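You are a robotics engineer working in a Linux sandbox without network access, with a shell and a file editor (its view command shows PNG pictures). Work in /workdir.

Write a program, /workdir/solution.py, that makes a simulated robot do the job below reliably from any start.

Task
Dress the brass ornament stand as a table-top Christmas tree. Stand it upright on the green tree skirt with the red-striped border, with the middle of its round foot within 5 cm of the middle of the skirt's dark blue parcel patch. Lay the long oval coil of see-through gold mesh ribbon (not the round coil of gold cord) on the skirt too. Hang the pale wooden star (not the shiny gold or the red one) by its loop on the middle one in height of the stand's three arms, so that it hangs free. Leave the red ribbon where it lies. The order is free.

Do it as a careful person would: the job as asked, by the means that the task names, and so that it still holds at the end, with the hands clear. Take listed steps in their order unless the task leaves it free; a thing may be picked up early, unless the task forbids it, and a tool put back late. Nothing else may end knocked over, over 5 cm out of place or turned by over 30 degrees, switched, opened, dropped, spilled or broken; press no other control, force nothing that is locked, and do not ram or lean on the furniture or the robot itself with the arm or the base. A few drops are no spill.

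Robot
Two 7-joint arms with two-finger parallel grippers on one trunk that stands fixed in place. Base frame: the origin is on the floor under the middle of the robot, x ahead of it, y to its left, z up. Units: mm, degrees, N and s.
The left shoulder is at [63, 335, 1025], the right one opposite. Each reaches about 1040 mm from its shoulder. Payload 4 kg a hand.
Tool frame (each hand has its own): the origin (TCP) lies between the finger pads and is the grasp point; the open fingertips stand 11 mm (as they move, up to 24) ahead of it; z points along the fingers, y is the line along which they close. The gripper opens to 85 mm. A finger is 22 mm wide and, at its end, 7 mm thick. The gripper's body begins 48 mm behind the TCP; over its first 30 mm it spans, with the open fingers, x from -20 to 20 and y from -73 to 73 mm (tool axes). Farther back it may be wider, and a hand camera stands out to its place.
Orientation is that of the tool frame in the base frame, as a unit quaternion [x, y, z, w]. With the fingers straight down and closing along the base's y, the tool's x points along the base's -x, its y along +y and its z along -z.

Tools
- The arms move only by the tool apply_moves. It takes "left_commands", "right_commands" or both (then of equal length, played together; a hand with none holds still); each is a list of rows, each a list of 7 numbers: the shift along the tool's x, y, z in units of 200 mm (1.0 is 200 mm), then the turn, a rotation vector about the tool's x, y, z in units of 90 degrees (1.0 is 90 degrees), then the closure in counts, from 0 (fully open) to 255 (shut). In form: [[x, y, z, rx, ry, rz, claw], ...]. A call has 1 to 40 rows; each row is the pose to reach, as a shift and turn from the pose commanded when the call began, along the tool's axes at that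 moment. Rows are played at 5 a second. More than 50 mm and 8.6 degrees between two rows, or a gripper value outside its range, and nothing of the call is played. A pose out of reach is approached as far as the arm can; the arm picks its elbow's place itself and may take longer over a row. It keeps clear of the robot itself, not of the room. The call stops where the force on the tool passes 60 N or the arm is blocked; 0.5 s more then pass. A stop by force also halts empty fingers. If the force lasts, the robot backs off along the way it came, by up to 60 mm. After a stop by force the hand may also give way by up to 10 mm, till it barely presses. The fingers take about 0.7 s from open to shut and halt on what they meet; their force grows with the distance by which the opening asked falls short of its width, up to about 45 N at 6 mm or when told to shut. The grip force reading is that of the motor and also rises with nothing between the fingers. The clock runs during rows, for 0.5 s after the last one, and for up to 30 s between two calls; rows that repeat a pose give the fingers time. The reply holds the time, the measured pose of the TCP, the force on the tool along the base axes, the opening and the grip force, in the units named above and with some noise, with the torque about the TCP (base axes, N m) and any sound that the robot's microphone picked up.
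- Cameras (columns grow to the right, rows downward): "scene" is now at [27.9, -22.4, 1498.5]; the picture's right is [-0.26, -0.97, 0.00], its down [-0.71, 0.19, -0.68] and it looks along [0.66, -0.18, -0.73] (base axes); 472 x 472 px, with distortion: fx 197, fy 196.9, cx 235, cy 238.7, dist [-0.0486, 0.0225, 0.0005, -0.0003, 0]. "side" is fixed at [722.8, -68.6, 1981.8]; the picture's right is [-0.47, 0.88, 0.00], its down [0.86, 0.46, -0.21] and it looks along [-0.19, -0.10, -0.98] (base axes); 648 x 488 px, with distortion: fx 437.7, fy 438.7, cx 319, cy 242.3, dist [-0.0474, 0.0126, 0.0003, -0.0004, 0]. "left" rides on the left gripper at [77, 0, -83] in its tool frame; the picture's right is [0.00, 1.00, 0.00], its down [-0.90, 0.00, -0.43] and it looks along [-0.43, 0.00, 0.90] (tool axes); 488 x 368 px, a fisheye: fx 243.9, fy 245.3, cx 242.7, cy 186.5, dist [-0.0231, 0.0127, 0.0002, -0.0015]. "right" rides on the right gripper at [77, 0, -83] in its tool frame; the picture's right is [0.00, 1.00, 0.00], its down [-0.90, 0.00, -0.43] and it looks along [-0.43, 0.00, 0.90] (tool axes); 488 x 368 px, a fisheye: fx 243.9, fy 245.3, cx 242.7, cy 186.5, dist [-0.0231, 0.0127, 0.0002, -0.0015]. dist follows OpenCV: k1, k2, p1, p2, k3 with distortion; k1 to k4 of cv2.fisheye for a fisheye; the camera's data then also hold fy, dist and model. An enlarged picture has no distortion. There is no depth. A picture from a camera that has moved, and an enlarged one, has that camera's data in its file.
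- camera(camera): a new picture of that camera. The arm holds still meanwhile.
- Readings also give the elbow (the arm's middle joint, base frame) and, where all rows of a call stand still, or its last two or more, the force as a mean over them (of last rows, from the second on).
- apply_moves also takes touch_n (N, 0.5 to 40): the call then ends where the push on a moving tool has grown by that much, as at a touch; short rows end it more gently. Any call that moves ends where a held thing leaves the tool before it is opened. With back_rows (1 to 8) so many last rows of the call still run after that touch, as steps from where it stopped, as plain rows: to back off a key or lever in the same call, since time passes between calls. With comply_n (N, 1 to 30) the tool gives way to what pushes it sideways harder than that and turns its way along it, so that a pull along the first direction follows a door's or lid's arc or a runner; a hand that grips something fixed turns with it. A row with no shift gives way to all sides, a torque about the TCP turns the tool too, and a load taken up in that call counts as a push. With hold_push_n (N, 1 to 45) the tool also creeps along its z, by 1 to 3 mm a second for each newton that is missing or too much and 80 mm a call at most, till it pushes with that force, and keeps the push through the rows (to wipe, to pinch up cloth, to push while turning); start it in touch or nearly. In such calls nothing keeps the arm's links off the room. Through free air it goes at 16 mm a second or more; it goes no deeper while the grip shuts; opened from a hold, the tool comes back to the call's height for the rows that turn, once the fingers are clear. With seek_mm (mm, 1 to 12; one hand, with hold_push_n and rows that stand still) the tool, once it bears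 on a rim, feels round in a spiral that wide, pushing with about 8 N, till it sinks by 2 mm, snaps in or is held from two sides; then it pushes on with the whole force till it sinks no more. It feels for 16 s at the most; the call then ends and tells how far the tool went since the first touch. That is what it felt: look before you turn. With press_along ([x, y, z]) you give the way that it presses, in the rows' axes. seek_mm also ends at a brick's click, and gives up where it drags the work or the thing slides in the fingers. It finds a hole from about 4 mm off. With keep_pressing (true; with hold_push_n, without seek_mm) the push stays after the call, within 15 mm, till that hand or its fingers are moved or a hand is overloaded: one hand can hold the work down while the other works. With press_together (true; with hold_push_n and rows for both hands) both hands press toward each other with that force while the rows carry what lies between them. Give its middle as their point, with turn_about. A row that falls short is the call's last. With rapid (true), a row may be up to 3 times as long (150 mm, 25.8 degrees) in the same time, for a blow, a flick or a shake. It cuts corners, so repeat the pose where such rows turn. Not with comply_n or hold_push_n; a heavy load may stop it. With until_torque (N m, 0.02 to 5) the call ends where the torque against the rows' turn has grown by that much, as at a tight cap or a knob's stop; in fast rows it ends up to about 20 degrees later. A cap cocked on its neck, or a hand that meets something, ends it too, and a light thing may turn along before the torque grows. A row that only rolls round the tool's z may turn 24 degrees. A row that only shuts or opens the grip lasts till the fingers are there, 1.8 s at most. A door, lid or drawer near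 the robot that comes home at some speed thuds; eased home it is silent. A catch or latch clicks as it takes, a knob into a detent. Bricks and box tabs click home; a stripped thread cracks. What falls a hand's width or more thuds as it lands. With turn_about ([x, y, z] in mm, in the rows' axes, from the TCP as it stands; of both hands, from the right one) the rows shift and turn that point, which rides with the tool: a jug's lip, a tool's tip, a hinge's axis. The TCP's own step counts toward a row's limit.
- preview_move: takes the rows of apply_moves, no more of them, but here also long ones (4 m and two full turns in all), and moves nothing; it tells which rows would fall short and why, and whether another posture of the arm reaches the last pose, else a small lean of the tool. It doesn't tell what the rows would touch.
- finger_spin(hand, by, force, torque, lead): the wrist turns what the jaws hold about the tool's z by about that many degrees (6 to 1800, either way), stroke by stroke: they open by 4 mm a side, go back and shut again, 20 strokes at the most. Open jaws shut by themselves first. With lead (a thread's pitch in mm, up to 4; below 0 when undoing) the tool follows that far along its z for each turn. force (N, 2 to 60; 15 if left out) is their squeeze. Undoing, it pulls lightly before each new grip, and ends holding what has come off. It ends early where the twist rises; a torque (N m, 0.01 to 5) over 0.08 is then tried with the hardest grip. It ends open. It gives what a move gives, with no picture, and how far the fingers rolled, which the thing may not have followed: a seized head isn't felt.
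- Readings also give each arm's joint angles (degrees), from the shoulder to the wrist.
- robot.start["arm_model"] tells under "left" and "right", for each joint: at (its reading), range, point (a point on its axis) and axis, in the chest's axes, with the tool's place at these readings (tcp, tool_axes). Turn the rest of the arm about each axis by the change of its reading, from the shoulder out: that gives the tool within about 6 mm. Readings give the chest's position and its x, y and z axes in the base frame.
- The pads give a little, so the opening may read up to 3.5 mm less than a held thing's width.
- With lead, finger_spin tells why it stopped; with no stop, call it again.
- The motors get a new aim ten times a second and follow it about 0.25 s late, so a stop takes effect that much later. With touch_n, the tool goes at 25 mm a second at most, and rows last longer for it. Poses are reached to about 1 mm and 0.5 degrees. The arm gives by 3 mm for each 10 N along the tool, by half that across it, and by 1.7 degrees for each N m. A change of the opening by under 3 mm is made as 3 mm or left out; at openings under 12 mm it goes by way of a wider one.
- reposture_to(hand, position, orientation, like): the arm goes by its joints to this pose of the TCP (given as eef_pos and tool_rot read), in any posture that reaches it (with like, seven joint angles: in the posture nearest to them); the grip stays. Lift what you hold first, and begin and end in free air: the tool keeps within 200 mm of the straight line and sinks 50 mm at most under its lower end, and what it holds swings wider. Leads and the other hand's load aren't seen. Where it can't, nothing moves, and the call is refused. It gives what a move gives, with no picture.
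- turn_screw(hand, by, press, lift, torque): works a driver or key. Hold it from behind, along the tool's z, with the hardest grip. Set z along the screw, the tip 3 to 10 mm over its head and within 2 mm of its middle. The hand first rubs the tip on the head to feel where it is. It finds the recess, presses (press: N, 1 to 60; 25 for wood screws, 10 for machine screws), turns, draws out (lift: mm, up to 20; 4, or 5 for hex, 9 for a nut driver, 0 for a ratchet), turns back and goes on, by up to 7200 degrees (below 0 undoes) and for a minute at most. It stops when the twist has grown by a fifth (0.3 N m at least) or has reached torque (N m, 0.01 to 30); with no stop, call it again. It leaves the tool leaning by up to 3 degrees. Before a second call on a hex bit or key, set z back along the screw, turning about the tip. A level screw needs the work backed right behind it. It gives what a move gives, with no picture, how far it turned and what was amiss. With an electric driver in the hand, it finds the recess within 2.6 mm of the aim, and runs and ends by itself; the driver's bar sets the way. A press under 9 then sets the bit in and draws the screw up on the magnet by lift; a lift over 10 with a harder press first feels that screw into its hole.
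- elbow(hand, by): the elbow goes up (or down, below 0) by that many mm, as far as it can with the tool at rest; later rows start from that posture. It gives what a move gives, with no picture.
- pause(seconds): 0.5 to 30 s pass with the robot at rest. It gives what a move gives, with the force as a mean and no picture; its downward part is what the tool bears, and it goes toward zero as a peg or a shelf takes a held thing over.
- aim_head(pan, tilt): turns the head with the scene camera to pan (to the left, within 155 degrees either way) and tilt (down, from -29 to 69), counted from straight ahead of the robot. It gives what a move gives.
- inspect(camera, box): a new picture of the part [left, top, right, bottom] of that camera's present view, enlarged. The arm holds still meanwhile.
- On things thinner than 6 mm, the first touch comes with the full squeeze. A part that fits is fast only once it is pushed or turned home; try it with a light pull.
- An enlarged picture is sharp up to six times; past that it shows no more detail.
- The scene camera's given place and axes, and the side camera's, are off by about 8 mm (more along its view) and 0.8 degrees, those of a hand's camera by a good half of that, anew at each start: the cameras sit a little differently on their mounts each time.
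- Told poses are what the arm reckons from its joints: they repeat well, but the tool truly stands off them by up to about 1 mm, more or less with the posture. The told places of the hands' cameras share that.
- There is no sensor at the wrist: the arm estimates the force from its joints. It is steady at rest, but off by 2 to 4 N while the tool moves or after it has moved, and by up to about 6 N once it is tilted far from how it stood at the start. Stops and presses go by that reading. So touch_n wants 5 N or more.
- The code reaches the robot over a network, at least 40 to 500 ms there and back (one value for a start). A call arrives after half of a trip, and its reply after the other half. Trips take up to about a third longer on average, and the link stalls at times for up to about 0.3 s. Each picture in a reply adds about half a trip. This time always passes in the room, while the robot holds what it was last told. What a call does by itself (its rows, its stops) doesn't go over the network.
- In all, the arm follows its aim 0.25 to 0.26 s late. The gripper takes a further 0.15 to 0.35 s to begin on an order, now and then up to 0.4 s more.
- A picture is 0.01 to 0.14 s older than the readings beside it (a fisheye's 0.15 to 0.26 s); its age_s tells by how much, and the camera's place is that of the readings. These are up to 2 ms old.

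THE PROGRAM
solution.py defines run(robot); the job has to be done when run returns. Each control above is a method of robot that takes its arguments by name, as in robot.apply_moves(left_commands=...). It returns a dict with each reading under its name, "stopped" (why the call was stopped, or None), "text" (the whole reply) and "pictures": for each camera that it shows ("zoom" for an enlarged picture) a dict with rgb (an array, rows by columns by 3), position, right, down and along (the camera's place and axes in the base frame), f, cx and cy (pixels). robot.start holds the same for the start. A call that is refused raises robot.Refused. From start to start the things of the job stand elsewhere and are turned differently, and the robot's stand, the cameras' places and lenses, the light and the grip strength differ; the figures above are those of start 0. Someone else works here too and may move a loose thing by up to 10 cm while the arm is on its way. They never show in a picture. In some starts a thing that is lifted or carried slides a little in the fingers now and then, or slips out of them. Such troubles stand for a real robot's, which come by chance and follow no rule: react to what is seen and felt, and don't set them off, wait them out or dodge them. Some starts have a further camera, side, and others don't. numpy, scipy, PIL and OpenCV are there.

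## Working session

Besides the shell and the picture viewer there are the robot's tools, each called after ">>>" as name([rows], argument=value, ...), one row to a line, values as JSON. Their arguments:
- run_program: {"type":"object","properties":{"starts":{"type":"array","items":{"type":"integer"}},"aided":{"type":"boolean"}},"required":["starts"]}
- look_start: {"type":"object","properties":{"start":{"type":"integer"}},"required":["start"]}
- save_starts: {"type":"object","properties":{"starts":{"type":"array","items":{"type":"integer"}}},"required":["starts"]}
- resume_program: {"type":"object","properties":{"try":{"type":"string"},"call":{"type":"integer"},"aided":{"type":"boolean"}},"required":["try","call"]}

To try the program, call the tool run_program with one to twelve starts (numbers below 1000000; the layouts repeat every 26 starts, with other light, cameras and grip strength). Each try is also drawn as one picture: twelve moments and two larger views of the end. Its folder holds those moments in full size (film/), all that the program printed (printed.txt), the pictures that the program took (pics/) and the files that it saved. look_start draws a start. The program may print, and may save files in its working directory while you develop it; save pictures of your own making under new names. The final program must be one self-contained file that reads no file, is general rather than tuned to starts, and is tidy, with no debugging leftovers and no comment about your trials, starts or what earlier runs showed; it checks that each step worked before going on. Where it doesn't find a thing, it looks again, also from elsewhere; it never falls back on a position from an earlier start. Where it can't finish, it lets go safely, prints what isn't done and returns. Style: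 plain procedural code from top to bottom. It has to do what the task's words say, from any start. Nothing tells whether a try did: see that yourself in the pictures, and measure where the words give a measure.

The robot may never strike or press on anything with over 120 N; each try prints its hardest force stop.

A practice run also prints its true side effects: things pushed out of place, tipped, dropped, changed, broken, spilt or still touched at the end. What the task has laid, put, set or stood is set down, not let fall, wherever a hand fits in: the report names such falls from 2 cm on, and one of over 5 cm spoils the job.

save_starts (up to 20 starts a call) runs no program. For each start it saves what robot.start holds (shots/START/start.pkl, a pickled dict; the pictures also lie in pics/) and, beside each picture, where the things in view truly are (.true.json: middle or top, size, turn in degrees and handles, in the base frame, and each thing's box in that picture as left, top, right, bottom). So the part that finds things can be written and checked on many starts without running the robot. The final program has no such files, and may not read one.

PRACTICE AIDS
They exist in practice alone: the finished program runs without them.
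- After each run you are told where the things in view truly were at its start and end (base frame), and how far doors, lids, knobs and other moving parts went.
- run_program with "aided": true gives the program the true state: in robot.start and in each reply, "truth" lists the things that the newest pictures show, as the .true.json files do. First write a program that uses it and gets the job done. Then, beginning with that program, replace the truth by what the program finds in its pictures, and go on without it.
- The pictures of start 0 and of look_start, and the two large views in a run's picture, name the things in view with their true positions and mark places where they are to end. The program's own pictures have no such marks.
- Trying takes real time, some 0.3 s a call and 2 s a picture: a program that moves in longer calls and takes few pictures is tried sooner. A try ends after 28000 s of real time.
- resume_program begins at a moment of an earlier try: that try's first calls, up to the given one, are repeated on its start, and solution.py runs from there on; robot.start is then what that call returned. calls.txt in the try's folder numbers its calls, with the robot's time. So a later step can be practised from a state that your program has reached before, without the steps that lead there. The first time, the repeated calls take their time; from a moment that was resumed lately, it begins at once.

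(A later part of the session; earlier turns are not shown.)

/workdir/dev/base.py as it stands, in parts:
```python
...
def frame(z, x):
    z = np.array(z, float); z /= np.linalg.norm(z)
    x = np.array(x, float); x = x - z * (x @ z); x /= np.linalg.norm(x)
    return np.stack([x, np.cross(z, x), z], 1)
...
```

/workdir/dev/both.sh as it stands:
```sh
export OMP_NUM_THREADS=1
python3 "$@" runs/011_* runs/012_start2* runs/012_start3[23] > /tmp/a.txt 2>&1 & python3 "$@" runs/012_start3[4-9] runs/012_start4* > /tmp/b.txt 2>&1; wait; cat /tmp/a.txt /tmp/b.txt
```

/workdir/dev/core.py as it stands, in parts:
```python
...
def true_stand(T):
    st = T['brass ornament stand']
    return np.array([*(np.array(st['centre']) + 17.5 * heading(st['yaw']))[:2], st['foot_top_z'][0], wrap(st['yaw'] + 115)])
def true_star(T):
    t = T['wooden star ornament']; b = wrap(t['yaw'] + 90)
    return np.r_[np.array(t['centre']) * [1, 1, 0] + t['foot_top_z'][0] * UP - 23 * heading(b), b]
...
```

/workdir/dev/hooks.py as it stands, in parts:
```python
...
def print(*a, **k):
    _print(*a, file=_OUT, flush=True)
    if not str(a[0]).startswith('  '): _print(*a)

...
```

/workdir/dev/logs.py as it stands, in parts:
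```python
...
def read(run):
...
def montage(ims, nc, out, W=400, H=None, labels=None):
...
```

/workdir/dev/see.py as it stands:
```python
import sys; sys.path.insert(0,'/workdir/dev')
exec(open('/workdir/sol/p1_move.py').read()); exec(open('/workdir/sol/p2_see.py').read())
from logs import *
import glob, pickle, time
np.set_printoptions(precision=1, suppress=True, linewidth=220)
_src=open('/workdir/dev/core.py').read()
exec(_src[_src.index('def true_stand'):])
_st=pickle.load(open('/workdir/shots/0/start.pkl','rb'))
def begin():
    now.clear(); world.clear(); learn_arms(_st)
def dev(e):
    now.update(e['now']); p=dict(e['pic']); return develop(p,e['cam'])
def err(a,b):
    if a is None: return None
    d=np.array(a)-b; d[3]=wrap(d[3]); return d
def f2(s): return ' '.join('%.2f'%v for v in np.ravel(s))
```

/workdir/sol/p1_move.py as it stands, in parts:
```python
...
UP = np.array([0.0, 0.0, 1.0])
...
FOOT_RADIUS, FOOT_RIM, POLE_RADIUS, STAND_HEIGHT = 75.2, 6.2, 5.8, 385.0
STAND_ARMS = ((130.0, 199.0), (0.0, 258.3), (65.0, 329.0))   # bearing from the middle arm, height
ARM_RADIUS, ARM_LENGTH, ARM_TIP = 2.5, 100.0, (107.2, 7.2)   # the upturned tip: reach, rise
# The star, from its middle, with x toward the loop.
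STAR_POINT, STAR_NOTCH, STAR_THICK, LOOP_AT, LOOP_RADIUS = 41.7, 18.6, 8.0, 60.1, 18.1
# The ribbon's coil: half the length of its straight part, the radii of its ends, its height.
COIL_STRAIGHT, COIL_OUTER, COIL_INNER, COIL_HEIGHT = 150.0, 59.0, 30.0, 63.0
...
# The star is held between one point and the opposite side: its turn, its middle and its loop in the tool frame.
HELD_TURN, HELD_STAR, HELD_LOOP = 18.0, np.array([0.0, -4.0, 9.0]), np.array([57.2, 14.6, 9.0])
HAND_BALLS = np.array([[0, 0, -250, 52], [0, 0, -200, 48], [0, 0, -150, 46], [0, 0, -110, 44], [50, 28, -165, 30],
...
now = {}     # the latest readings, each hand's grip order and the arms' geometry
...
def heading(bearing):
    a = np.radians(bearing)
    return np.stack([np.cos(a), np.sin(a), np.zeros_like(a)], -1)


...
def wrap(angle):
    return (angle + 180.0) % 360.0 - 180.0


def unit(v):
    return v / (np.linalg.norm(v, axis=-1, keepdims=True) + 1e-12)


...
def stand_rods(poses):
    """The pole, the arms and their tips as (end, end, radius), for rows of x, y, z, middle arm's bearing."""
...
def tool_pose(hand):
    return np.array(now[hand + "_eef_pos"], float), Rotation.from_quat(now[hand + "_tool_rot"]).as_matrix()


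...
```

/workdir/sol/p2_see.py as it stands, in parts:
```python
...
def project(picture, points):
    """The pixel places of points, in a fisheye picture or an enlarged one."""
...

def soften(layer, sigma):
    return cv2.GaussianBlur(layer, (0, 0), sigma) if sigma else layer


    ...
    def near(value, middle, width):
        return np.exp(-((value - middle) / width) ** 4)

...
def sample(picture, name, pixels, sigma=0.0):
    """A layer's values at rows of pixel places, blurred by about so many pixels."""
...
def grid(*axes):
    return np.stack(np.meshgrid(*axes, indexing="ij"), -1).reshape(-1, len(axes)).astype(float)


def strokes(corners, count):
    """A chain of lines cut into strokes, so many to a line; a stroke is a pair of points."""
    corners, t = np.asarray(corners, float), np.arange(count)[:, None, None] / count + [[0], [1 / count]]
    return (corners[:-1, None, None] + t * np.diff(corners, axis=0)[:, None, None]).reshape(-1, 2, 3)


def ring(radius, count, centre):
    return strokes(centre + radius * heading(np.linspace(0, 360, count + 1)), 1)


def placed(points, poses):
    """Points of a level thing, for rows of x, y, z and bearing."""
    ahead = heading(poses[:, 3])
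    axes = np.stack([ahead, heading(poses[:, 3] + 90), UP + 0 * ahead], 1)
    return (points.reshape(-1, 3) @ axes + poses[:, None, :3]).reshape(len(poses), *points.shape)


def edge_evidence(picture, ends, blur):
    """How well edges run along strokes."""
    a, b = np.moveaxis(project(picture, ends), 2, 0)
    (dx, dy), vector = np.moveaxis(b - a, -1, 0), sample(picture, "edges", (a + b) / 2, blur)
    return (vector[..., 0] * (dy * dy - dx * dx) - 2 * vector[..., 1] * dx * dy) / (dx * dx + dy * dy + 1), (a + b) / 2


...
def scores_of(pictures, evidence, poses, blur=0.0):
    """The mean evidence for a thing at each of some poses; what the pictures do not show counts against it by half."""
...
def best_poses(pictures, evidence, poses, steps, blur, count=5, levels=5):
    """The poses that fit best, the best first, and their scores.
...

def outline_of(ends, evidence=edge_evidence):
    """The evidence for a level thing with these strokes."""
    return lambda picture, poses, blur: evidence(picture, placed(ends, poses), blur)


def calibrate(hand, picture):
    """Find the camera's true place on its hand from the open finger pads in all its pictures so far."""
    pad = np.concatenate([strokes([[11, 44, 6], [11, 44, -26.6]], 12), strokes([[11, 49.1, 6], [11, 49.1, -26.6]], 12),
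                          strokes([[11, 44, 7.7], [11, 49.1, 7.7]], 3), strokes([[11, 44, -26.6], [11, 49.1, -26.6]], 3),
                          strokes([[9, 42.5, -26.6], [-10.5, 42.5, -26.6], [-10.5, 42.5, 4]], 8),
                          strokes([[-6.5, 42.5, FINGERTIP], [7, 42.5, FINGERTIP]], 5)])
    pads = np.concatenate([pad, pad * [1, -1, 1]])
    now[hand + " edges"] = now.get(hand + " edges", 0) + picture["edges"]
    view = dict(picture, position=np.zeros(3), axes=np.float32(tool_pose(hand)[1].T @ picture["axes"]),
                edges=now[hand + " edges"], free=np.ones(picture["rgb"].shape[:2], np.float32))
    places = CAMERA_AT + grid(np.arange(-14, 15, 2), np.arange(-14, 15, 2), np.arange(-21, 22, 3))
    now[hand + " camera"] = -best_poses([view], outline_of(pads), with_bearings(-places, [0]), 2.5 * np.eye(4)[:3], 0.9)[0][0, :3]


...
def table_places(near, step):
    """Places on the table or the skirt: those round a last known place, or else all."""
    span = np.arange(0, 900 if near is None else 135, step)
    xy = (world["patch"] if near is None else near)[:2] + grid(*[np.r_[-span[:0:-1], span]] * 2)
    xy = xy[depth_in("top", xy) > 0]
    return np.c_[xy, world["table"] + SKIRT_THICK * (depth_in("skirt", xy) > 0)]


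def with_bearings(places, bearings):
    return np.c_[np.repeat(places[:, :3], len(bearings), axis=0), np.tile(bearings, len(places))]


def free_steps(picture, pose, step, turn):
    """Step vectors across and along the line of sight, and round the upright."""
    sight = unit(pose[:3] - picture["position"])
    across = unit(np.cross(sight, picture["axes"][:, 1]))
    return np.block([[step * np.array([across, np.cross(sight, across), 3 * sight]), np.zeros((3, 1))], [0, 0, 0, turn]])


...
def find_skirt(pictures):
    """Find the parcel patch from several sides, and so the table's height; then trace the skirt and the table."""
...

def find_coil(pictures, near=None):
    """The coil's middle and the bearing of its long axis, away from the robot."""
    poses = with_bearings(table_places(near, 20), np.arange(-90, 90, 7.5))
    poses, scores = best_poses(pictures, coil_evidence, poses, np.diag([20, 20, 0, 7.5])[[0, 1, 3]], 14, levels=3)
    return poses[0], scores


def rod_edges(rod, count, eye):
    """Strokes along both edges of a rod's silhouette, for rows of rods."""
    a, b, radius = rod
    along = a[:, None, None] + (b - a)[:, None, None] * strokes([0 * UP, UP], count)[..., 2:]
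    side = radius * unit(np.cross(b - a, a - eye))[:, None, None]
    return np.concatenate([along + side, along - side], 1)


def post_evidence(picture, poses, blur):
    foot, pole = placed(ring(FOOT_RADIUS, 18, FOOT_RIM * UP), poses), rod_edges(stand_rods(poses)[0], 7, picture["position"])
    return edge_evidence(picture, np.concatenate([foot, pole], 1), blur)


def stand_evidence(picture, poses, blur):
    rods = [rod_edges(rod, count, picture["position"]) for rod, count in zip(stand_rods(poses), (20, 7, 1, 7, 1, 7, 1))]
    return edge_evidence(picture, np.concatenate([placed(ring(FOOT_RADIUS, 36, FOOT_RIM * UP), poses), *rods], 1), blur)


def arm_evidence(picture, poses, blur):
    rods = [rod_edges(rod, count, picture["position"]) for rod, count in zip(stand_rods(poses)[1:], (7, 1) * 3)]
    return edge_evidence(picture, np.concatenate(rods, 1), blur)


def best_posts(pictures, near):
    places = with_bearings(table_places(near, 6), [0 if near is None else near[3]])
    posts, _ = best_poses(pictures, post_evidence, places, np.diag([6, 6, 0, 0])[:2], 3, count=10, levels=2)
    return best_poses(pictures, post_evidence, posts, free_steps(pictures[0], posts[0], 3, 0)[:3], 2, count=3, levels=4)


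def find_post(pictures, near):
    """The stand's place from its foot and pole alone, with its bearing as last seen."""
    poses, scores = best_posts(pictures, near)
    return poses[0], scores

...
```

```bash
cd /workdir && cat > dev/v10.py <<'EOF'
exec(open('/workdir/dev/see.py').read())
def reframed(picture, origin, axes):
    return dict(picture, position=(picture["position"] - origin) @ axes, axes=np.float32(axes.T @ picture["axes"]))
def loop(P,two=True,skip=None):
    tcp,rot=tool_pose('right')
    V=[reframed(p,tcp,rot) for p in P]
    wire=np.concatenate([ring(LOOP_RADIUS+o,24,0*UP) for o in ((-.7,.7) if two else (0,))])
    places=HELD_LOOP+grid(np.arange(-32,13,2),np.arange(-24,25,2),np.arange(-15,31,5))
    if skip is not None: places=places[np.linalg.norm(places[:,:2]-skip[:2],axis=1)>14]
    p,s=best_poses(V,outline_of(wire),with_bearings(places,[0]),free_steps(V[0],np.r_[HELD_LOOP,0],2,0)[:3],1.2,count=5,levels=4)
    return p[0,:3],s[0],V,wire
ims=[]
for r in sys.argv[1:]:
    L=read(r); begin()
    P=[dev(e) for e in L[:4]]
    for i,e in enumerate(L):
        if not e['zoom'] and e['now'][e['cam']+'_opening']>84.5 and i>3 and e['cam']=='right': dev(e)
        if 'thread_star' not in e['tag']: continue
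        P=[dev(e)]
        tcp,rot=tool_pose('right'); c=(e['truth']['wooden star ornament']['centre']-tcp)@rot
        t0=time.time();p,s,V,wire=loop(P); t0=time.time()-t0; p1,s1,_,_=loop(P,False); pf,sf,_,_=loop(P,True,p)
        print(r[5:],i,'z' if e['zoom'] else ' ','%.0f'%e['now']['right_opening'],p,'%.2f'%s,'single',p1-p,'%.2f'%s1,'false %.2f %.0f'%(sf,np.linalg.norm(pf-p)),'centre',c,'%.1f'%t0)
EOF
python3 dev/v10.py runs/013* runs/011_start2 runs/012_start3[234]
```

```text
013_start34 25   76 [57.5 14.   2.6] 0.65 single [-0.   0.8  0.2] 0.76 false 0.28 40 centre [21.2  3.8  8.1] 0.1
013_start34 26 z 76 [57.2 14.2  2.8] 0.65 single [-0.   0.8  0.3] 0.69 false 0.23 37 centre [20.3  3.3  7.2] 0.1
013_start34 27   76 [57.3 14.   2.6] 0.67 single [-0.   0.8  0.2] 0.75 false 0.29 38 centre [21.4  3.9  7.2] 0.1
013_start34 28 z 76 [57.1 14.2  2.9] 0.61 single [-0.1  0.7 -0.1] 0.70 false 0.25 40 centre [21.8  3.   7.4] 0.1
013_start34 29   76 [57.3 14.1  2.6] 0.65 single [-0.   0.8  0.2] 0.75 false 0.30 38 centre [20.9  2.9  7.8] 0.1
013_start34 30   76 [57.3 14.1  2.6] 0.57 single [-0.1  0.7 -0.1] 0.71 false 0.21 35 centre [21.3  2.9  7.2] 0.1
013_start34 31   76 [57.4 14.2  3. ] 0.51 single [ 0.6 -0.5 -3.3] 0.66 false 0.30 36 centre [21.3  3.7  8.2] 0.1
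013_start36 25   76 [58.4 14.2 -5.8] 0.49 single [-0.9 -0.5  0.3] 0.53 false 0.28 53 centre [22.3  3.7 -1.2] 0.1
013_start36 26 z 76 [58.2 14.  -5. ] 0.49 single [ 0.6 -0.3 -3.2] 0.55 false 0.23 37 centre [22.3  3.7 -1.2] 0.1
013_start36 27   76 [ 56.8  14.  -11. ] 0.45 single [-0.8 -0.4 -0.5] 0.67 false 0.31 37 centre [21.7  3.7 -8.1] 0.1
013_start36 28 z 76 [ 56.7  14.1 -11.2] 0.51 single [-28.2   2.1  56.3] 0.38 false 0.30 36 centre [21.7  3.7 -8.1] 0.1
013_start36 29   76 [ 57.   14.  -11.3] 0.49 single [-0.9 -0.3 -0.2] 0.58 false 0.29 38 centre [20.6  3.4 -8.3] 0.1
013_start36 30   76 [ 57.   13.9 -10.9] 0.51 single [-0.8 -0.3 -0.6] 0.61 false 0.29 54 centre [20.9  3.1 -7.8] 0.1
013_start36 31   76 [ 57.   13.9 -11.8] 0.43 single [-0.2  0.4  2.6] 0.53 false 0.29 49 centre [21.8  3.4 -7.9] 0.1
013_start48 25   76 [55.8 14.8  3.3] 0.56 single [ 0.6 -0.3 -2.7] 0.69 false 0.25 23 centre [20.1  2.1  8.5] 0.1
013_start48 26 z 76 [55.5 15.   3.6] 0.62 single [ 0.6 -0.4 -2.5] 0.78 false 0.30 20 centre [20.1  2.1  8.5] 0.1
013_start48 27   76 [56.2 15.   2.9] 0.57 single [-0.1  1.   0.6] 0.54 false 0.26 25 centre [20.7  2.5  7.6] 0.1
013_start48 28 z 76 [55.8 15.1  3.6] 0.61 single [ 0.6 -0.3  0.1] 0.52 false 0.24 30 centre [19.8  2.1  7.7] 0.1
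013_start48 29   76 [56.  15.   3.3] 0.58 single [-0.9  0.2 -0.2] 0.61 false 0.29 25 centre [20.4  2.1  8.3] 0.1
013_start48 30   76 [55.9 15.2  3.3] 0.46 single [-0.3 -0.5 -1.1] 0.56 false 0.25 28 centre [19.7  2.4  7.9] 0.1
013_start48 31   76 [56.1 15.2  3.3] 0.49 single [-0.7  0.2 -0.5] 0.55 false 0.24 20 centre [20.5  2.6  7.6] 0.1
011_start2 25   64 [37.8 -8.8  3.6] 0.22 single [ 4.8 -1.5 -6.5] 0.35 false 0.24 40 centre [44.1  0.3 14.6] 0.1
011_start2 26 z 64 [48.  25.  43.4] 0.26 single [ -7.2 -16.4 -44.9] 0.34 false 0.20 53 centre [44.1  0.3 14.6] 0.1
011_start2 27   64 [41.7 27.8 47. ] 0.25 single [ 10.5  -4.  -24.2] 0.38 false 0.21 51 centre [44.2  0.5 14.6] 0.1
011_start2 28 z 64 [50.3 23.7 30.2] 0.24 single [  6.2  -1.5 -28.2] 0.37 false 0.22 22 centre [44.2  0.5 14.6] 0.1
011_start2 29   64 [ 30.8  15.7 -13.3] 0.28 single [ 8.3 13.5 59.5] 0.35 false 0.27 58 centre [44.2  0.3 14.6] 0.1
011_start2 30   64 [25.8 19.  -8.7] 0.26 single [40.4 18.4 45.8] 0.36 false 0.25 66 centre [43.9  0.2 15. ] 0.0
011_start2 31   64 [ 27.8  18.6 -11.3] 0.21 single [16.7 -9.1  6.6] 0.37 false 0.22 56 centre [44.8 -0.1 14.6] 0.1
012_start32 25   66 [35.7 28.2 38.8] 0.25 single [ 1.4 -1.1 -4.2] 0.40 false 0.21 40 centre [42.8  0.2 13.7] 0.1
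012_start32 26 z 66 [35.6 28.1 38. ] 0.23 single [22.4 -8.9 -2.4] 0.29 false 0.20 24 centre [41.8  0.2 13.8] 0.1
012_start32 27   66 [37.  27.7 38. ] 0.27 single [-0.7 -0.2  2.3] 0.36 false 0.21 22 centre [42.8 -0.  13.4] 0.1
012_start32 28 z 66 [43.6 11.4 -4.9] 0.21 single [-5.5 15.7 40.2] 0.37 false 0.20 36 centre [42.8 -0.  13.4] 0.1
012_start32 29   66 [35.2 28.5 41. ] 0.29 single [-0.8  0.1  0.3] 0.37 false 0.21 47 centre [42.6 -0.  14.3] 0.1
012_start32 30   66 [41.3 -9.9 31.1] 0.23 single [17.5 28.6 12.5] 0.32 false 0.26 41 centre [42.3 -0.3 13.8] 0.1
012_start32 31   66 [38.1 27.3 33.6] 0.22 single [  1.4 -36.7  -1.4] 0.31 false 0.22 22 centre [42.8  0.3 13.5] 0.1
012_start33 25   64 [ 43.1 -10.2  44.2] 0.29 single [ 1.1  0.5 -4.6] 0.39 false 0.23 41 centre [43.9  0.6 14.3] 0.1
012_start33 26 z 64 [43.  -9.9 43.7] 0.23 single [ 11.6  33.  -39.5] 0.39 false 0.22 53 centre [44.9  0.6 14.2] 0.1
012_start33 27   64 [50.8 24.2 17.8] 0.26 single [ 0.9 -1.3 -3.7] 0.32 false 0.25 35 centre [44.1  0.3 13.8] 0.1
012_start33 28 z 64 [43.  -9.5 41.7] 0.23 single [  6.8  33.7 -16. ] 0.32 false 0.19 39 centre [44.1  0.3 13.8] 0.1
012_start33 29   64 [69.2 16.9 40.5] 0.25 single [-26.2   9.8  -2.7] 0.34 false 0.23 30 centre [44.8  0.1 14.2] 0.0
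012_start33 30   64 [49.  25.  20.9] 0.25 single [-21.9   0.1  12.3] 0.33 false 0.23 20 centre [45.   0.6 13.6] 0.1
012_start33 31   64 [44.1 26.9 11.4] 0.27 single [-1.1  1.2  3.8] 0.37 false 0.25 46 centre [44.5  0.4 13.7] 0.0
012_start34 30   56 [60.6 11.9 -7.5] 0.20 single [-27.8  21.7   2. ] 0.39 false 0.22 35 centre [58.  -0.1 19.8] 0.1
012_start34 31 z 56 [22.8 37.6 14.2] 0.26 single [ 0.9 -1.  -2.3] 0.37 false 0.19 46 centre [58.  -0.1 19.8] 0.1
012_start34 32   56 [65.  21.3 26.1] 0.22 single [-0.4  1.   3.9] 0.29 false 0.25 45 centre [57.9 -0.1 18.8] 0.1
012_start34 33 z 56 [29.4 34.5  1. ] 0.23 single [ 31.  -22.1  -5.6] 0.33 false 0.21 45 centre [56.9 -0.1 18.9] 0.1
012_start34 34   56 [60.7 12.5 37.8] 0.23 single [  0.5   0.7 -42.3] 0.29 false 0.25 55 centre [57.2  0.5 19.1] 0.1
012_start34 35   54 [51.8 25.8 13.9] 0.20 single [-1.2 -0.8 31.9] 0.33 false 0.20 25 centre [53.9  0.3 -9.6] 0.1
012_start34 36   54 [39.8 31.5 42.8] 0.28 single [ 0.7 -0.7 -1.3] 0.35 false 0.22 16 centre [ 53.9   0.4 -10.1] 0.1
```

```bash
cd /workdir && cat > dev/w2.py <<'EOF'
exec(open('/workdir/dev/see.py').read())
ims=[]
for r in ('runs/013_start48','runs/013_start34','runs/013_start36'):
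    L=read(r); begin(); P=[dev(e) for e in L[:4]]
    for i,e in enumerate(L):
        if not e['zoom'] and e['now'][e['cam']+'_opening']>84.5 and i>3 and e['cam']=='right': dev(e)
        if i==26:
            p=dev(e); print(p['rgb'].shape,p['f'],now['right camera'])
            ims.append(p['rgb']); ims.append(np.linalg.norm(p['edges'],axis=2)*100)
montage(ims[::2]+ims[1::2],3,'a',520,520)
EOF
python3 dev/w2.py
```

```text
(488, 488, 3) 325.9 [ 71.    2.  -70.6]
(488, 488, 3) 327.8 [ 74.4  -1.7 -79.1]
(488, 488, 3) 338.1 [ 78.2   2.5 -83.5]
```

View /workdir/view/a.png

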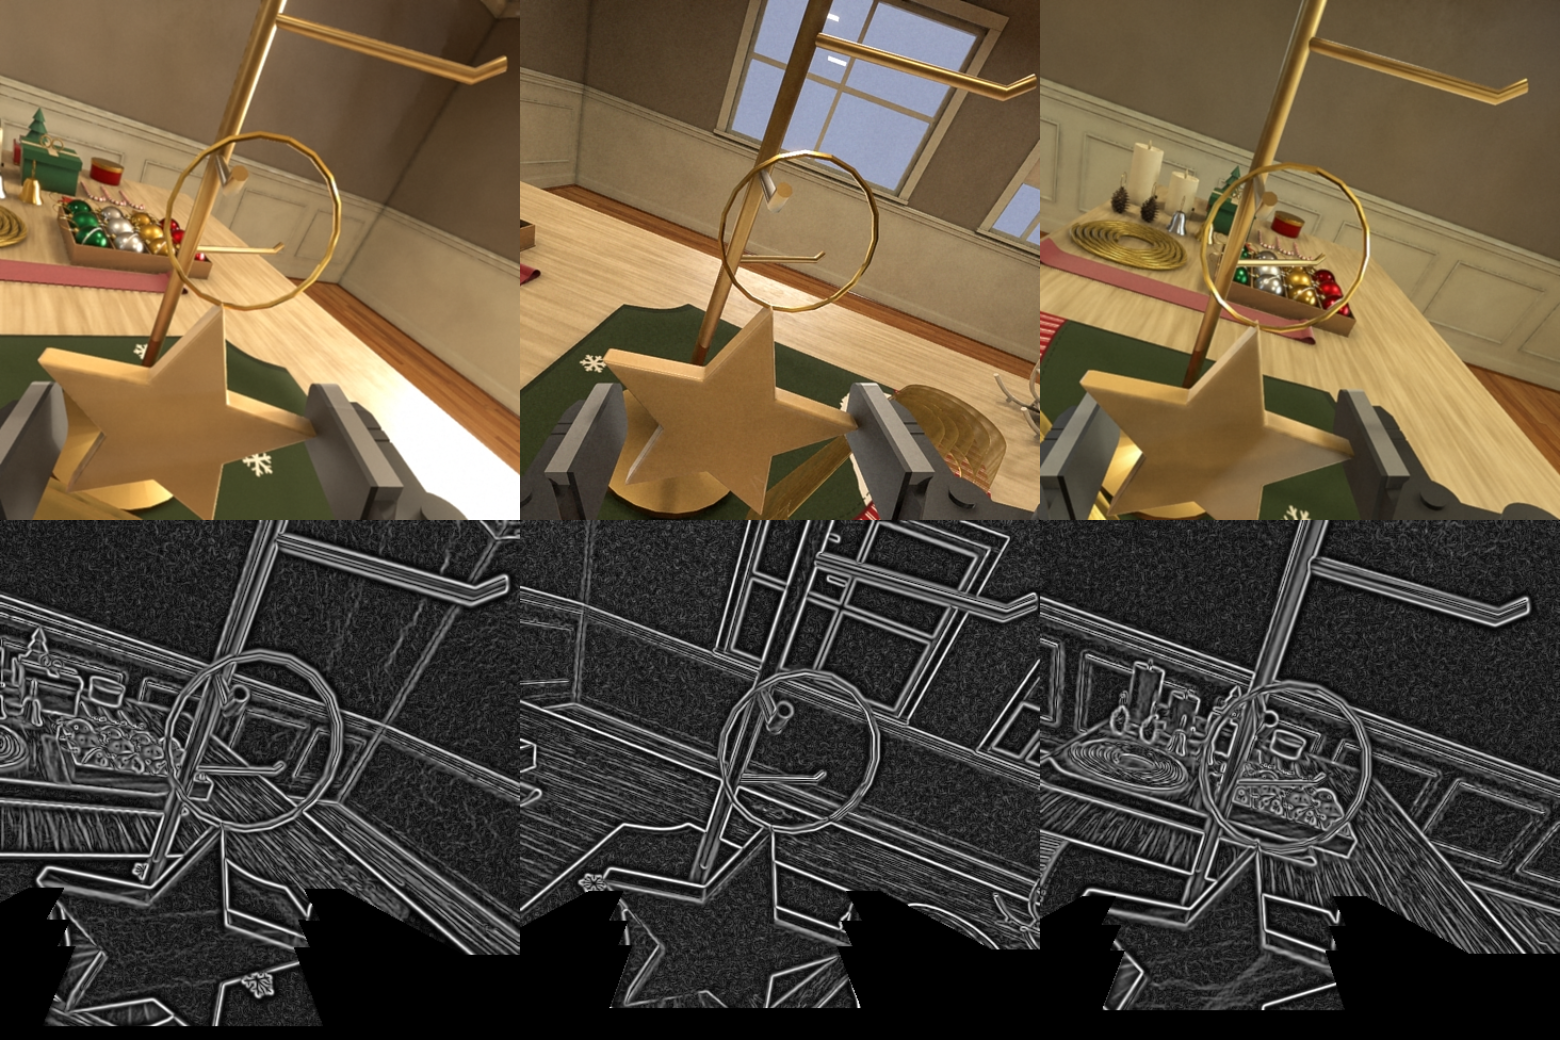

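```bash
cd /workdir && python3 - <<'EOF'
s=open('sol/p1_move.py').read()
s=s.replace('STAR_POINT, STAR_NOTCH, STAR_THICK, LOOP_AT, LOOP_RADIUS = 41.7, 18.6, 8.0, 60.1, 18.1','STAR_POINT, STAR_NOTCH, STAR_THICK, LOOP_AT, LOOP_RADIUS, LOOP_WIRE = 41.7, 18.6, 8.0, 60.5, 19.0, 0.8')
s=s.replace('np.array([0.0, -4.0, 9.0]), np.array([57.2, 14.6, 9.0])','np.array([0.0, -4.0, 8.0]), np.array([57.5, 14.7, 8.0])')
open('sol/p1_move.py','w').write(s)
s=open('sol/p2_see.py').read()
s=s.replace('''def soften(layer, sigma):''','''def reframed(picture, origin, axes):
    """The picture with its camera's place and axes given in another frame."""
    return dict(picture, position=(picture["position"] - origin) @ axes, axes=np.float32(axes.T @ picture["axes"]))


def soften(layer, sigma):''')
s=s.replace('''    view = dict(picture, position=np.zeros(3), axes=np.float32(tool_pose(hand)[1].T @ picture["axes"]),
                edges=now[hand + " edges"], free=np.ones(picture["rgb"].shape[:2], np.float32))
''','''    view = reframed(picture, picture["position"], tool_pose(hand)[1])
    view.update(edges=now[hand + " edges"], free=np.ones(picture["rgb"].shape[:2], np.float32))
''')
a=s.index('def find_coil')
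s=s[:a]+'''def find_coil(pictures, near=None):
    """The coil's middle and the bearing of its long axis, away from the robot."""
    poses = with_bearings(table_places(near, 20), np.arange(-90, 90, 7.5))
    poses, scores = best_poses(pictures, coil_evidence, poses, np.diag([20, 20, 0, 7.5])[[0, 1, 3]], 14, levels=3)
    return accepted(poses, scores, 0.48)


def rod_edges(rods, counts, eye):
    """Strokes along both edges of the silhouettes of rods, so many to an edge."""
    edges = []
    for (a, b, radius), count in zip(rods, counts):
        along = a[:, None, None] + (b - a)[:, None, None] * strokes([0 * UP, UP], count)[..., 2:]
        side = radius * unit(np.cross(b - a, a - eye))[:, None, None]
        edges += [along + side, along - side]
    return np.concatenate(edges, 1)


def stand_outline(foot_count, rod_counts):
    """The evidence for the stand, from so many strokes round its foot and along each of its rods."""
    def evidence(picture, poses, blur):
        foot = placed(ring(FOOT_RADIUS, foot_count, FOOT_RIM * UP), poses)
        return edge_evidence(picture, np.concatenate([foot, rod_edges(stand_rods(poses), rod_counts, picture["position"])], 1), blur)
    return evidence


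def best_posts(pictures, near):
    places, evidence = with_bearings(table_places(near, 6), [0 if near is None else near[3]]), stand_outline(18, [7])
    posts, _ = best_poses(pictures, evidence, places, np.diag([6, 6, 0, 0])[:2], 3, count=10, levels=2)
    return best_poses(pictures, evidence, posts, free_steps(pictures[0], posts[0], 3, 0)[:3], 2, count=3, levels=4)


def find_post(pictures, near):
    """The stand's place from its foot and pole alone, with its bearing as last seen."""
    return accepted(*best_posts(pictures, near), 0.41)


def find_stand(pictures, near=None):
    """The middle of the upright stand's underside and the bearing of its middle arm."""
    poses = with_bearings(best_posts(pictures, near)[0], np.arange(0, 360, 2))
    poses, scores = best_poses(pictures, stand_outline(36, [20, 7, 1, 7, 1, 7, 1]), poses,
                               free_steps(pictures[0], poses[0], 3, 4), 3, count=10)
    return accepted(poses, scores, 0.3 if near is None else 0.38)


def find_arms(pictures, near):
    """The stand's pose made exact from its arms, seen along the middle one."""
    def evidence(picture, poses, blur):
        rods = [(poses[:, :3] + 220 * UP, poses[:, :3] + 350 * UP, POLE_RADIUS), *stand_rods(poses)[1:]]
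        return edge_evidence(picture, rod_edges(rods, [8, 7, 1, 8, 3, 8, 2], picture["position"]), blur)

    steps = np.array([[*2 * heading(near[3] + 90), -1.2], [0, 0, 0, 1.2], [0, 0, 2, 0], [*4 * heading(near[3]), 0]])
    poses = near + grid(np.arange(-5, 6), np.arange(-7, 8), np.arange(-6, 7), [0]) @ steps
    return accepted(*best_poses(pictures[-1:], evidence, poses, steps, 1.2, count=8, levels=4), 0.39)


def star_face(count):
    return strokes(np.resize([STAR_POINT, STAR_NOTCH], 11)[:, None] * heading(np.arange(11) * 36.0) + STAR_THICK * UP, count)


def loop_wire(count, centre):
    return np.concatenate([ring(LOOP_RADIUS + side * LOOP_WIRE, count, centre) for side in (-1, 1)])


def whole_star():
    return outline_of(np.concatenate([star_face(4), loop_wire(11, [LOOP_AT, 0, STAR_THICK / 2])]))


def find_star(pictures, near=None):
    """The middle of the lying wooden star's underside and the bearing of its loop."""
    places = table_places(near, 5)
    spots = np.array_split(places[:, None] + np.r_[0 * UP[None], 14 * heading(np.arange(0.0, 360, 60))] + STAR_THICK * UP, 4)
    wood, shown = (sum(np.concatenate([sample(p, name, project(p, part)) for part in spots]).mean(1) for p in pictures)
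                   for name in ("wood", "free"))
    places = places[wood > 0.6 * shown + 0.2]
    if not len(places):
        return None
    faces, _ = best_poses(pictures, outline_of(star_face(2)), with_bearings(places, np.arange(0, 72, 12)),
                          np.diag([5, 5, 0, 12])[[0, 1, 3]], 2.5, count=12, levels=2)
    poses = (faces[:, None] + grid([0], [0], [0], np.arange(0, 360, 72))).reshape(-1, 4)
    poses, scores = best_poses(pictures, whole_star(), poses, free_steps(pictures[-1], faces[0], 2.5, 5), 1.5, count=10)
    return accepted(poses, scores, 0.25 if near is None else 0.48)


def find_held_loop(pictures):
    """The middle of the held star's loop in the right hand's tool frame."""
    views = [reframed(picture, *tool_pose("right")) for picture in pictures]
    poses = with_bearings(HELD_LOOP + grid(np.arange(-32, 21, 2), np.arange(-24, 25, 2), np.arange(-30, 21, 5)), [0])
    poses, scores = best_poses(views, outline_of(loop_wire(24, 0 * UP)), poses, free_steps(views[0], poses[0] * 0 + [*HELD_LOOP, 0], 2, 0)[:3], 1.2)
    return accepted(poses[:, :3], scores, 0.36)


def find_hung_star(pictures, stand):
    """The star's pose where it hangs by its loop from the middle arm: up from the arm, across, and out from the pole."""
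    axes = np.stack([UP, heading(stand[3] - 90), heading(stand[3])], 1)
    views = [reframed(picture, stand[:3] + STAND_ARMS[1][1] * UP, axes) for picture in pictures]
    poses = grid(np.arange(-9, 10, 3) - LOOP_AT - LOOP_ROOM, np.arange(-18, 19, 3), np.arange(15, 106, 6), np.arange(-12, 13, 6))
    return accepted(*best_poses(views, whole_star(), poses, np.diag([3, 3, 6, 6]), 2, count=8), 0.4)
'''
s=s.replace('''def outline_of(''','''def accepted(poses, scores, least):
    return poses[0] if scores[0] >= least else None


def outline_of(''')
open('sol/p2_see.py','w').write(s)
s=open('sol/p1_move.py').read()
s=s.replace("# The ribbon's coil:","LOOP_ROOM = LOOP_RADIUS - LOOP_WIRE - ARM_RADIUS   # how far an arm inside the loop can be from its middle\n# The ribbon's coil:")
open('sol/p1_move.py','w').write(s)
s=open('dev/see.py').read()
s+='''
LAST=[0]
def accepted(poses,scores,least):
    LAST[0]=scores[0]; return poses[0]
'''
open('dev/see.py','w').write(s)
EOF
cat > dev/v11.py <<'EOF'
exec(open('/workdir/dev/see.py').read())
rng=np.random.default_rng(0)
for r in sys.argv[1:]:
    L=read(r); begin()
    P=[dev(e) for e in L[:4]]
    find_skirt(P); T=L[3]['truth']
    p=find_star(P); out=['%s survey %s %.2f'%(r[5:],err(p,true_star(T)),LAST[0])]
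    hung=[]; held=[]
    for i,e in enumerate(L):
        if e['zoom'] or i<4 or e['cam']!='right': continue
        P=[dev(e)]
        if i+1<len(L) and L[i+1]['zoom']: P.append(dev(L[i+1]))
        if 'pick_star' in e['tag'] and 'glance' in e['tag']:
            t=true_star(e['truth']); p=find_star(P,t+np.r_[rng.uniform(-70,70,2),0,0]); out.append('%s %.2f'%(err(p,t),LAST[0]))
        elif e['tag'][-2]=='hang_star' or e['tag'][0]=='locate':
            s=true_stand(e['truth'])+np.r_[rng.uniform(-2,2,4)]
            p=find_hung_star(P,s); a=LAST[0]; find_hung_star(P,s+[0,0,70,0]); b=LAST[0]; find_hung_star(P,s+[*(90*heading(s[3]+90)),0]); 
            hung.append('%s %.2f (%.2f %.2f)'%(p,a,b,LAST[0]))
        elif 'thread_star' in e['tag'] and '013' in r:
            p=find_held_loop(P[-1:]); held.append('%s %.2f'%(p,LAST[0]))
    print(*out[:4],sep=' | '); print('     hung',*hung[:1],*hung[-1:],sep=' | ')
    if held: print('     held',*held)
EOF
time bash dev/both.sh dev/v11.py; python3 dev/v11.py runs/013*
```

```text
011_start0 survey [  -2.1   -0.    -0.4 -143.8] 0.50 | [-0.2 -1.5  0.9  0.6] 0.88 | [ 1.  -0.1 -0.2  0.8] 0.92 | [ 0.9 -0.5  0.6  0.3] 0.91
     hung | [-75.5   2.2  60.6   0.2] 0.65 (0.19 0.26) | [-82.7  -5.1  56.6   3.4] 0.58 (0.28 0.22)
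011_start2 survey [  6.1   2.9  -0.7 144. ] 0.32 | [2.3 1.1 1.8 0. ] 0.80 | [ 0.9 -1.8  0.7  0.3] 0.84 | [ 0.9 -1.4  1.1 -0.2] 0.79
     hung | [-71.9  -0.9  64.3   0.6] 0.67 (0.20 0.31) | [-67.1   1.1  63.   -2.1] 0.43 (0.22 0.17)
011_start4 survey [ 3.1  2.1 -2.9  1.4] 0.49 | [ 0.7 -0.3 -0.6  0. ] 0.89 | [ 0.5 -0.7  1.5 -0.3] 0.80 | [ 0.  -1.2  0.3 -0.6] 0.89
     hung | [-74.7  -0.8  62.6   0.2] 0.63 (0.24 0.22) | [-65.    0.5  69.   -0.4] 0.60 (0.51 0.18)
011_start5 survey [   2.    -3.9    6.9 -144.8] 0.48 | [ 1.5 -0.4  0.8 -0.2] 0.83 | [-0.6 -0.2  0.3 -0.2] 0.75 | [-0.2 -0.3 -0.2 -0.2] 0.80
     hung | [-74.   -2.4  64.7   0.8] 0.65 (0.23 0.25) | [-74.9  -1.8  64.9  -0.8] 0.56 (0.25 0.18)
012_start27 survey [  -1.1    3.7    0.3 -144.6] 0.32 | [-0.1  0.8  2.3  0.2] 0.83 | [ 0.6  1.5 -0.   0.3] 0.92 | [ 0.1  0.7 -0.3 -0.2] 0.88
     hung | [-75.3   4.6  63.    0.2] 0.77 (0.20 0.24) | [-78.5   3.3  61.5   0.9] 0.65 (0.31 0.16)
012_start29 survey [   0.8    3.4   -1.5 -144.6] 0.31 | [ -0.2  -0.7   0.1 -72.3] 0.73 | [ 0.4 -1.7  0.3  0. ] 0.70 | [-1.5 -1.3 -0.4 -0.5] 0.77
     hung | [-73.9   0.7  61.1  -0.2] 0.57 (0.18 0.22) | [-76.4  -1.4  62.8  -0.9] 0.55 (0.26 0.18)
012_start32 survey [   2.3   -1.3   -0.2 -144.6] 0.47 | [-0.6 -1.6 -1.9 72. ] 0.64 | [-0.5 -0.4  0.5  0. ] 0.68 | [ 0.1 -0.8 -0.1 -0.5] 0.67
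     hung | [-73.    0.5  60.8  -0.8] 0.62 (0.17 0.23) | [-77.8  -2.9  61.9   1.9] 0.48 (0.26 0.20)
012_start33 survey [  1.8  -1.4  -2.9 -72.2] 0.49 | [ 1.3 -0.2  0.8  0.3] 0.87 | [-0.6  0.   0.2 -0.2] 0.87 | [ 0.1 -0.2  0.3 -0.2] 0.82
     hung | [-72.4  -1.7  68.1   0.2] 0.53 (0.23 0.21) | [-72.9  -2.7  67.3  -0.9] 0.58 (0.26 0.19)
012_start34 survey [  4.1   2.4  -2.8 -71.5] 0.44 | [ 0.1 -0.  -3.1  0. ] 0.82 | [ 0.4 -0.3  0.8 -0.2] 0.87 | [ 0.4 -0.3  0.2 -0.2] 0.85
     hung | [-89.6 -12.8  46.1  -0.6] 0.27 (0.21 0.27) | [-72.8 -18.4  14.8  16.7] 0.26 (0.25 0.21)
012_start35 survey [   3.4    2.5    4.9 -144.9] 0.32 | [ 1.5  1.3  2.6 -0.5] 0.77 | [-0.6 -0.6  1.2 -0.3] 0.89 | [-0.4 -0.3  0.8 -0.6] 0.90
     hung | [-72.4   3.4  61.7  -0.2] 0.54 (0.22 0.21) | [-77.   -2.5  57.4  -2.2] 0.53 (0.46 0.17)
012_start36 survey [   0.3   -1.5   -2.8 -143.7] 0.41 | [ 1.  -0.1  0.2  0.6] 0.78 | [ 0.1 -0.4  0.1  0.6] 0.86 | [ 0.2 -0.4  0.2  0. ] 0.86
     hung | [-73.8   0.   60.8   0.4] 0.64 (0.23 0.23) | [-69.3   2.2  67.5  -1.3] 0.56 (0.28 0.19)
012_start37 survey [  3.1  -0.7   0.6 143.8] 0.46 | [ 1.9 -1.9  6.7 -0.3] 0.73 | [-0.9  0.3 -0.  -0.2] 0.76 | [-0.5 -0.3  0.7 -0.9] 0.77
     hung | [-74.5   0.8  64.7   0.2] 0.54 (0.18 0.19) | [-69.4  -0.4  71.8  -1.9] 0.50 (0.24 0.17)
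012_start39 survey [   2.9    3.7   -5.1 -144.3] 0.48 | [ 0.2 -1.   0.2  0. ] 0.75 | [ 0.8  1.1 -2.4  0.3] 0.80 | [ 0.4 -0.3  0.1 -0.2] 0.78
     hung | [-72.7  -0.7  59.2  -0.9] 0.74 (0.16 0.25) | [-65.1  -1.1  69.   -1.9] 0.52 (0.26 0.24)
012_start42 survey [  -0.8    0.8  -11.3 -142.1] 0.34 | [ 0.4 -0.   1.3  0.6] 0.81 | [ 0.9 -0.4  0.3  1.1] 0.89 | [ 0.4 -0.8 -0.2  0.3] 0.90
     hung | [-75.6   1.3  59.8   0.9] 0.55 (0.19 0.21) | [-68.7  -0.7  72.   -0.2] 0.56 (0.27 0.16)
012_start43 survey [-1.8  3.3  2.9  0.8] 0.48 | [-0.4  0.9  3.9  0.2] 0.84 | [-0.4  1.8 -1.2  0.3] 0.90 | [-0.3  0.8 -1.4 -0.2] 0.90
     hung | [-70.8  -1.4  64.7   0.8] 0.55 (0.22 0.23) | [-73.7   1.6  68.4  -1.5] 0.56 (0.30 0.18)
012_start47 survey [3.2 2.3 0.7 1.4] 0.42 | [1.9 0.3 4.1 0.3] 0.85 | [ 2.4  0.7 -0.   0.8] 0.92 | [ 1.3 -0.   0.7  0.3] 0.90
     hung | [-76.2   2.2  60.    0.8] 0.72 (0.22 0.21) | [-67.    4.8  68.8  -0.6] 0.48 (0.25 0.19)
013_start27 survey [  -1.3    1.6    8.5 -144.9] 0.32 | [-0.3  0.4  2.   0.2] 0.81 | [0.3 1.1 0.4 0. ] 0.95 | [ 0.5  0.4  0.2 -0.2] 0.93
     hung | [-71.6  -2.5  21.9 -17.2] 0.24 (0.28 0.19) | [-71.6  -2.5  21.9 -17.2] 0.24 (0.28 0.19)
013_start34 survey [  2.6   2.2  -2.1 -71.5] 0.42 | [ 0.1 -1.5  1.   0. ] 0.83 | [ 0.6 -0.2  0.5 -0.2] 0.88 | [ 0.5 -0.4  0.4 -0.3] 0.86
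     hung | [-71.2   0.8  68.8  -0.4] 0.75 (0.24 0.21) | [-71.8  -4.   69.   -1.7] 0.49 (0.23 0.29)
     held [56.3 15.   6.9] 0.53 [56.3 15.   7.3] 0.52 [56.4 14.9  6.5] 0.60 [56.5 15.   6.7] 0.52 [56.5 14.9  6.8] 0.50
013_start36 survey [   0.9   -1.8   -1.9 -144.2] 0.40 | [ 1.  -0.3  1.8  0.2] 0.77 | [ 0.  -0.6  0.1  0. ] 0.88 | [ 0.8 -0.8  0.3  0. ] 0.88
     hung | [-74.9  -3.1  79.3  -0.4] 0.55 (0.23 0.23) | [-68.    3.4  86.8  -0.9] 0.51 (0.24 0.22)
     held [57.1 14.7 -1.5] 0.46 [55.7 14.7 -7.7] 0.48 [56.  14.5 -7.6] 0.51 [55.9 14.5 -7.3] 0.52 [55.9 14.4 -8. ] 0.43
013_start48 survey [   3.5    6.8   -0.3 -143.8] 0.47 | [ 1.2  1.   3.8 -0.6] 0.79 | [ 1.2  0.4  1.  -0.8] 0.85 | [ 0.9  0.1  0.6 -0.8] 0.80
     hung | [-76.3  -0.5  63.9  -1.5] 0.65 (0.18 0.23) | [-72.2   5.8  67.5  -0.6] 0.57 (0.27 0.18)
     held [54.7 15.7  7.5] 0.60 [55.  15.7  7.3] 0.60 [55.2 15.6  7.1] 0.59 [55.1 15.8  7.1] 0.46 [55.4 15.9  7.1] 0.48
real	1m21.753s
user	2m41.820s
sys	0m0.617s
```

```bash
cd /workdir && cat > dev/v12.py <<'EOF'
exec(open('/workdir/dev/see.py').read())
rng=np.random.default_rng(0)
for r in sys.argv[1:]:
    L=read(r); begin()
    P=[dev(e) for e in L[:4]]
    find_skirt(P); T=L[3]['truth']; k=0
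    for i,e in enumerate(L):
        if e['zoom'] or i<4 or e['cam']!='right': continue
        P=[dev(e)]
        if i+1<len(L) and L[i+1]['zoom']: P.append(dev(L[i+1]))
        if 'pick_star' in e['tag'] and 'glance' in e['tag'] and k<1:
            k+=1
            t=true_star(e['truth']); p=find_star(P,t+np.r_[rng.uniform(-70,70,2),0,0]); 
            p[3]=p[3]+72*np.round(wrap(t[3]-p[3])/72)
            poses=p+grid([0],[0],[0],np.arange(0,360,72)); c=[LOOP_AT,0,4]
            out=[]
            for ev in (outline_of(loop_wire(11,c)),outline_of(loop_wire(24,c)),outline_of(ring(18.2,21,[60.1,0,4.5]))):
                for blur in (0,0.7):
                    s=scores_of(P,ev,poses,blur); out.append('%.2f/%.2f'%(s[0],s[1:].max()))
            print(r[5:],len(P),*out)
EOF
time bash dev/both.sh dev/v12.py
```

```text
011_start0 2 0.28/0.02 0.40/0.04 0.32/0.08 0.45/0.09 0.32/0.06 0.44/0.08
011_start2 2 0.17/0.08 0.26/0.11 0.23/0.08 0.35/0.09 0.11/0.10 0.29/0.09
011_start4 2 0.30/0.12 0.41/0.11 0.29/0.08 0.43/0.08 0.46/0.13 0.49/0.12
011_start5 2 0.32/0.04 0.42/0.02 0.30/0.07 0.42/0.07 0.17/0.05 0.33/0.04
012_start27 2 0.19/0.03 0.31/0.05 0.25/0.06 0.40/0.09 0.27/0.06 0.41/0.08
012_start29 2 -0.00/0.09 0.16/0.08 0.24/0.09 0.27/0.07 0.18/0.06 0.21/0.07
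012_start32 2 -0.11/0.13 0.12/0.09 0.13/0.04 0.21/0.06 0.20/0.05 0.23/0.06
012_start33 2 0.43/0.09 0.48/0.07 0.30/0.06 0.42/0.05 0.37/0.09 0.46/0.07
012_start34 2 0.37/0.06 0.42/0.04 0.28/0.09 0.43/0.08 0.29/0.01 0.43/0.01
012_start35 2 0.13/0.05 0.27/0.07 0.23/0.06 0.35/0.08 0.12/0.11 0.31/0.05
012_start36 2 0.17/0.02 0.26/0.04 0.22/0.04 0.32/0.05 0.04/0.04 0.22/0.04
012_start37 2 0.23/0.11 0.29/0.11 0.24/0.12 0.31/0.15 0.38/0.11 0.42/0.15
012_start39 2 0.26/0.08 0.38/0.07 0.25/0.07 0.37/0.08 0.27/0.03 0.35/0.05
012_start42 2 0.19/0.06 0.31/0.06 0.30/0.07 0.40/0.08 0.41/0.10 0.48/0.09
012_start43 2 0.34/0.09 0.44/0.10 0.31/0.04 0.41/0.08 0.42/0.06 0.50/0.08
012_start47 2 0.32/0.07 0.43/0.08 0.25/0.05 0.43/0.08 0.24/0.08 0.44/0.08
real	0m42.669s
user	1m22.016s
sys	0m1.265s
```

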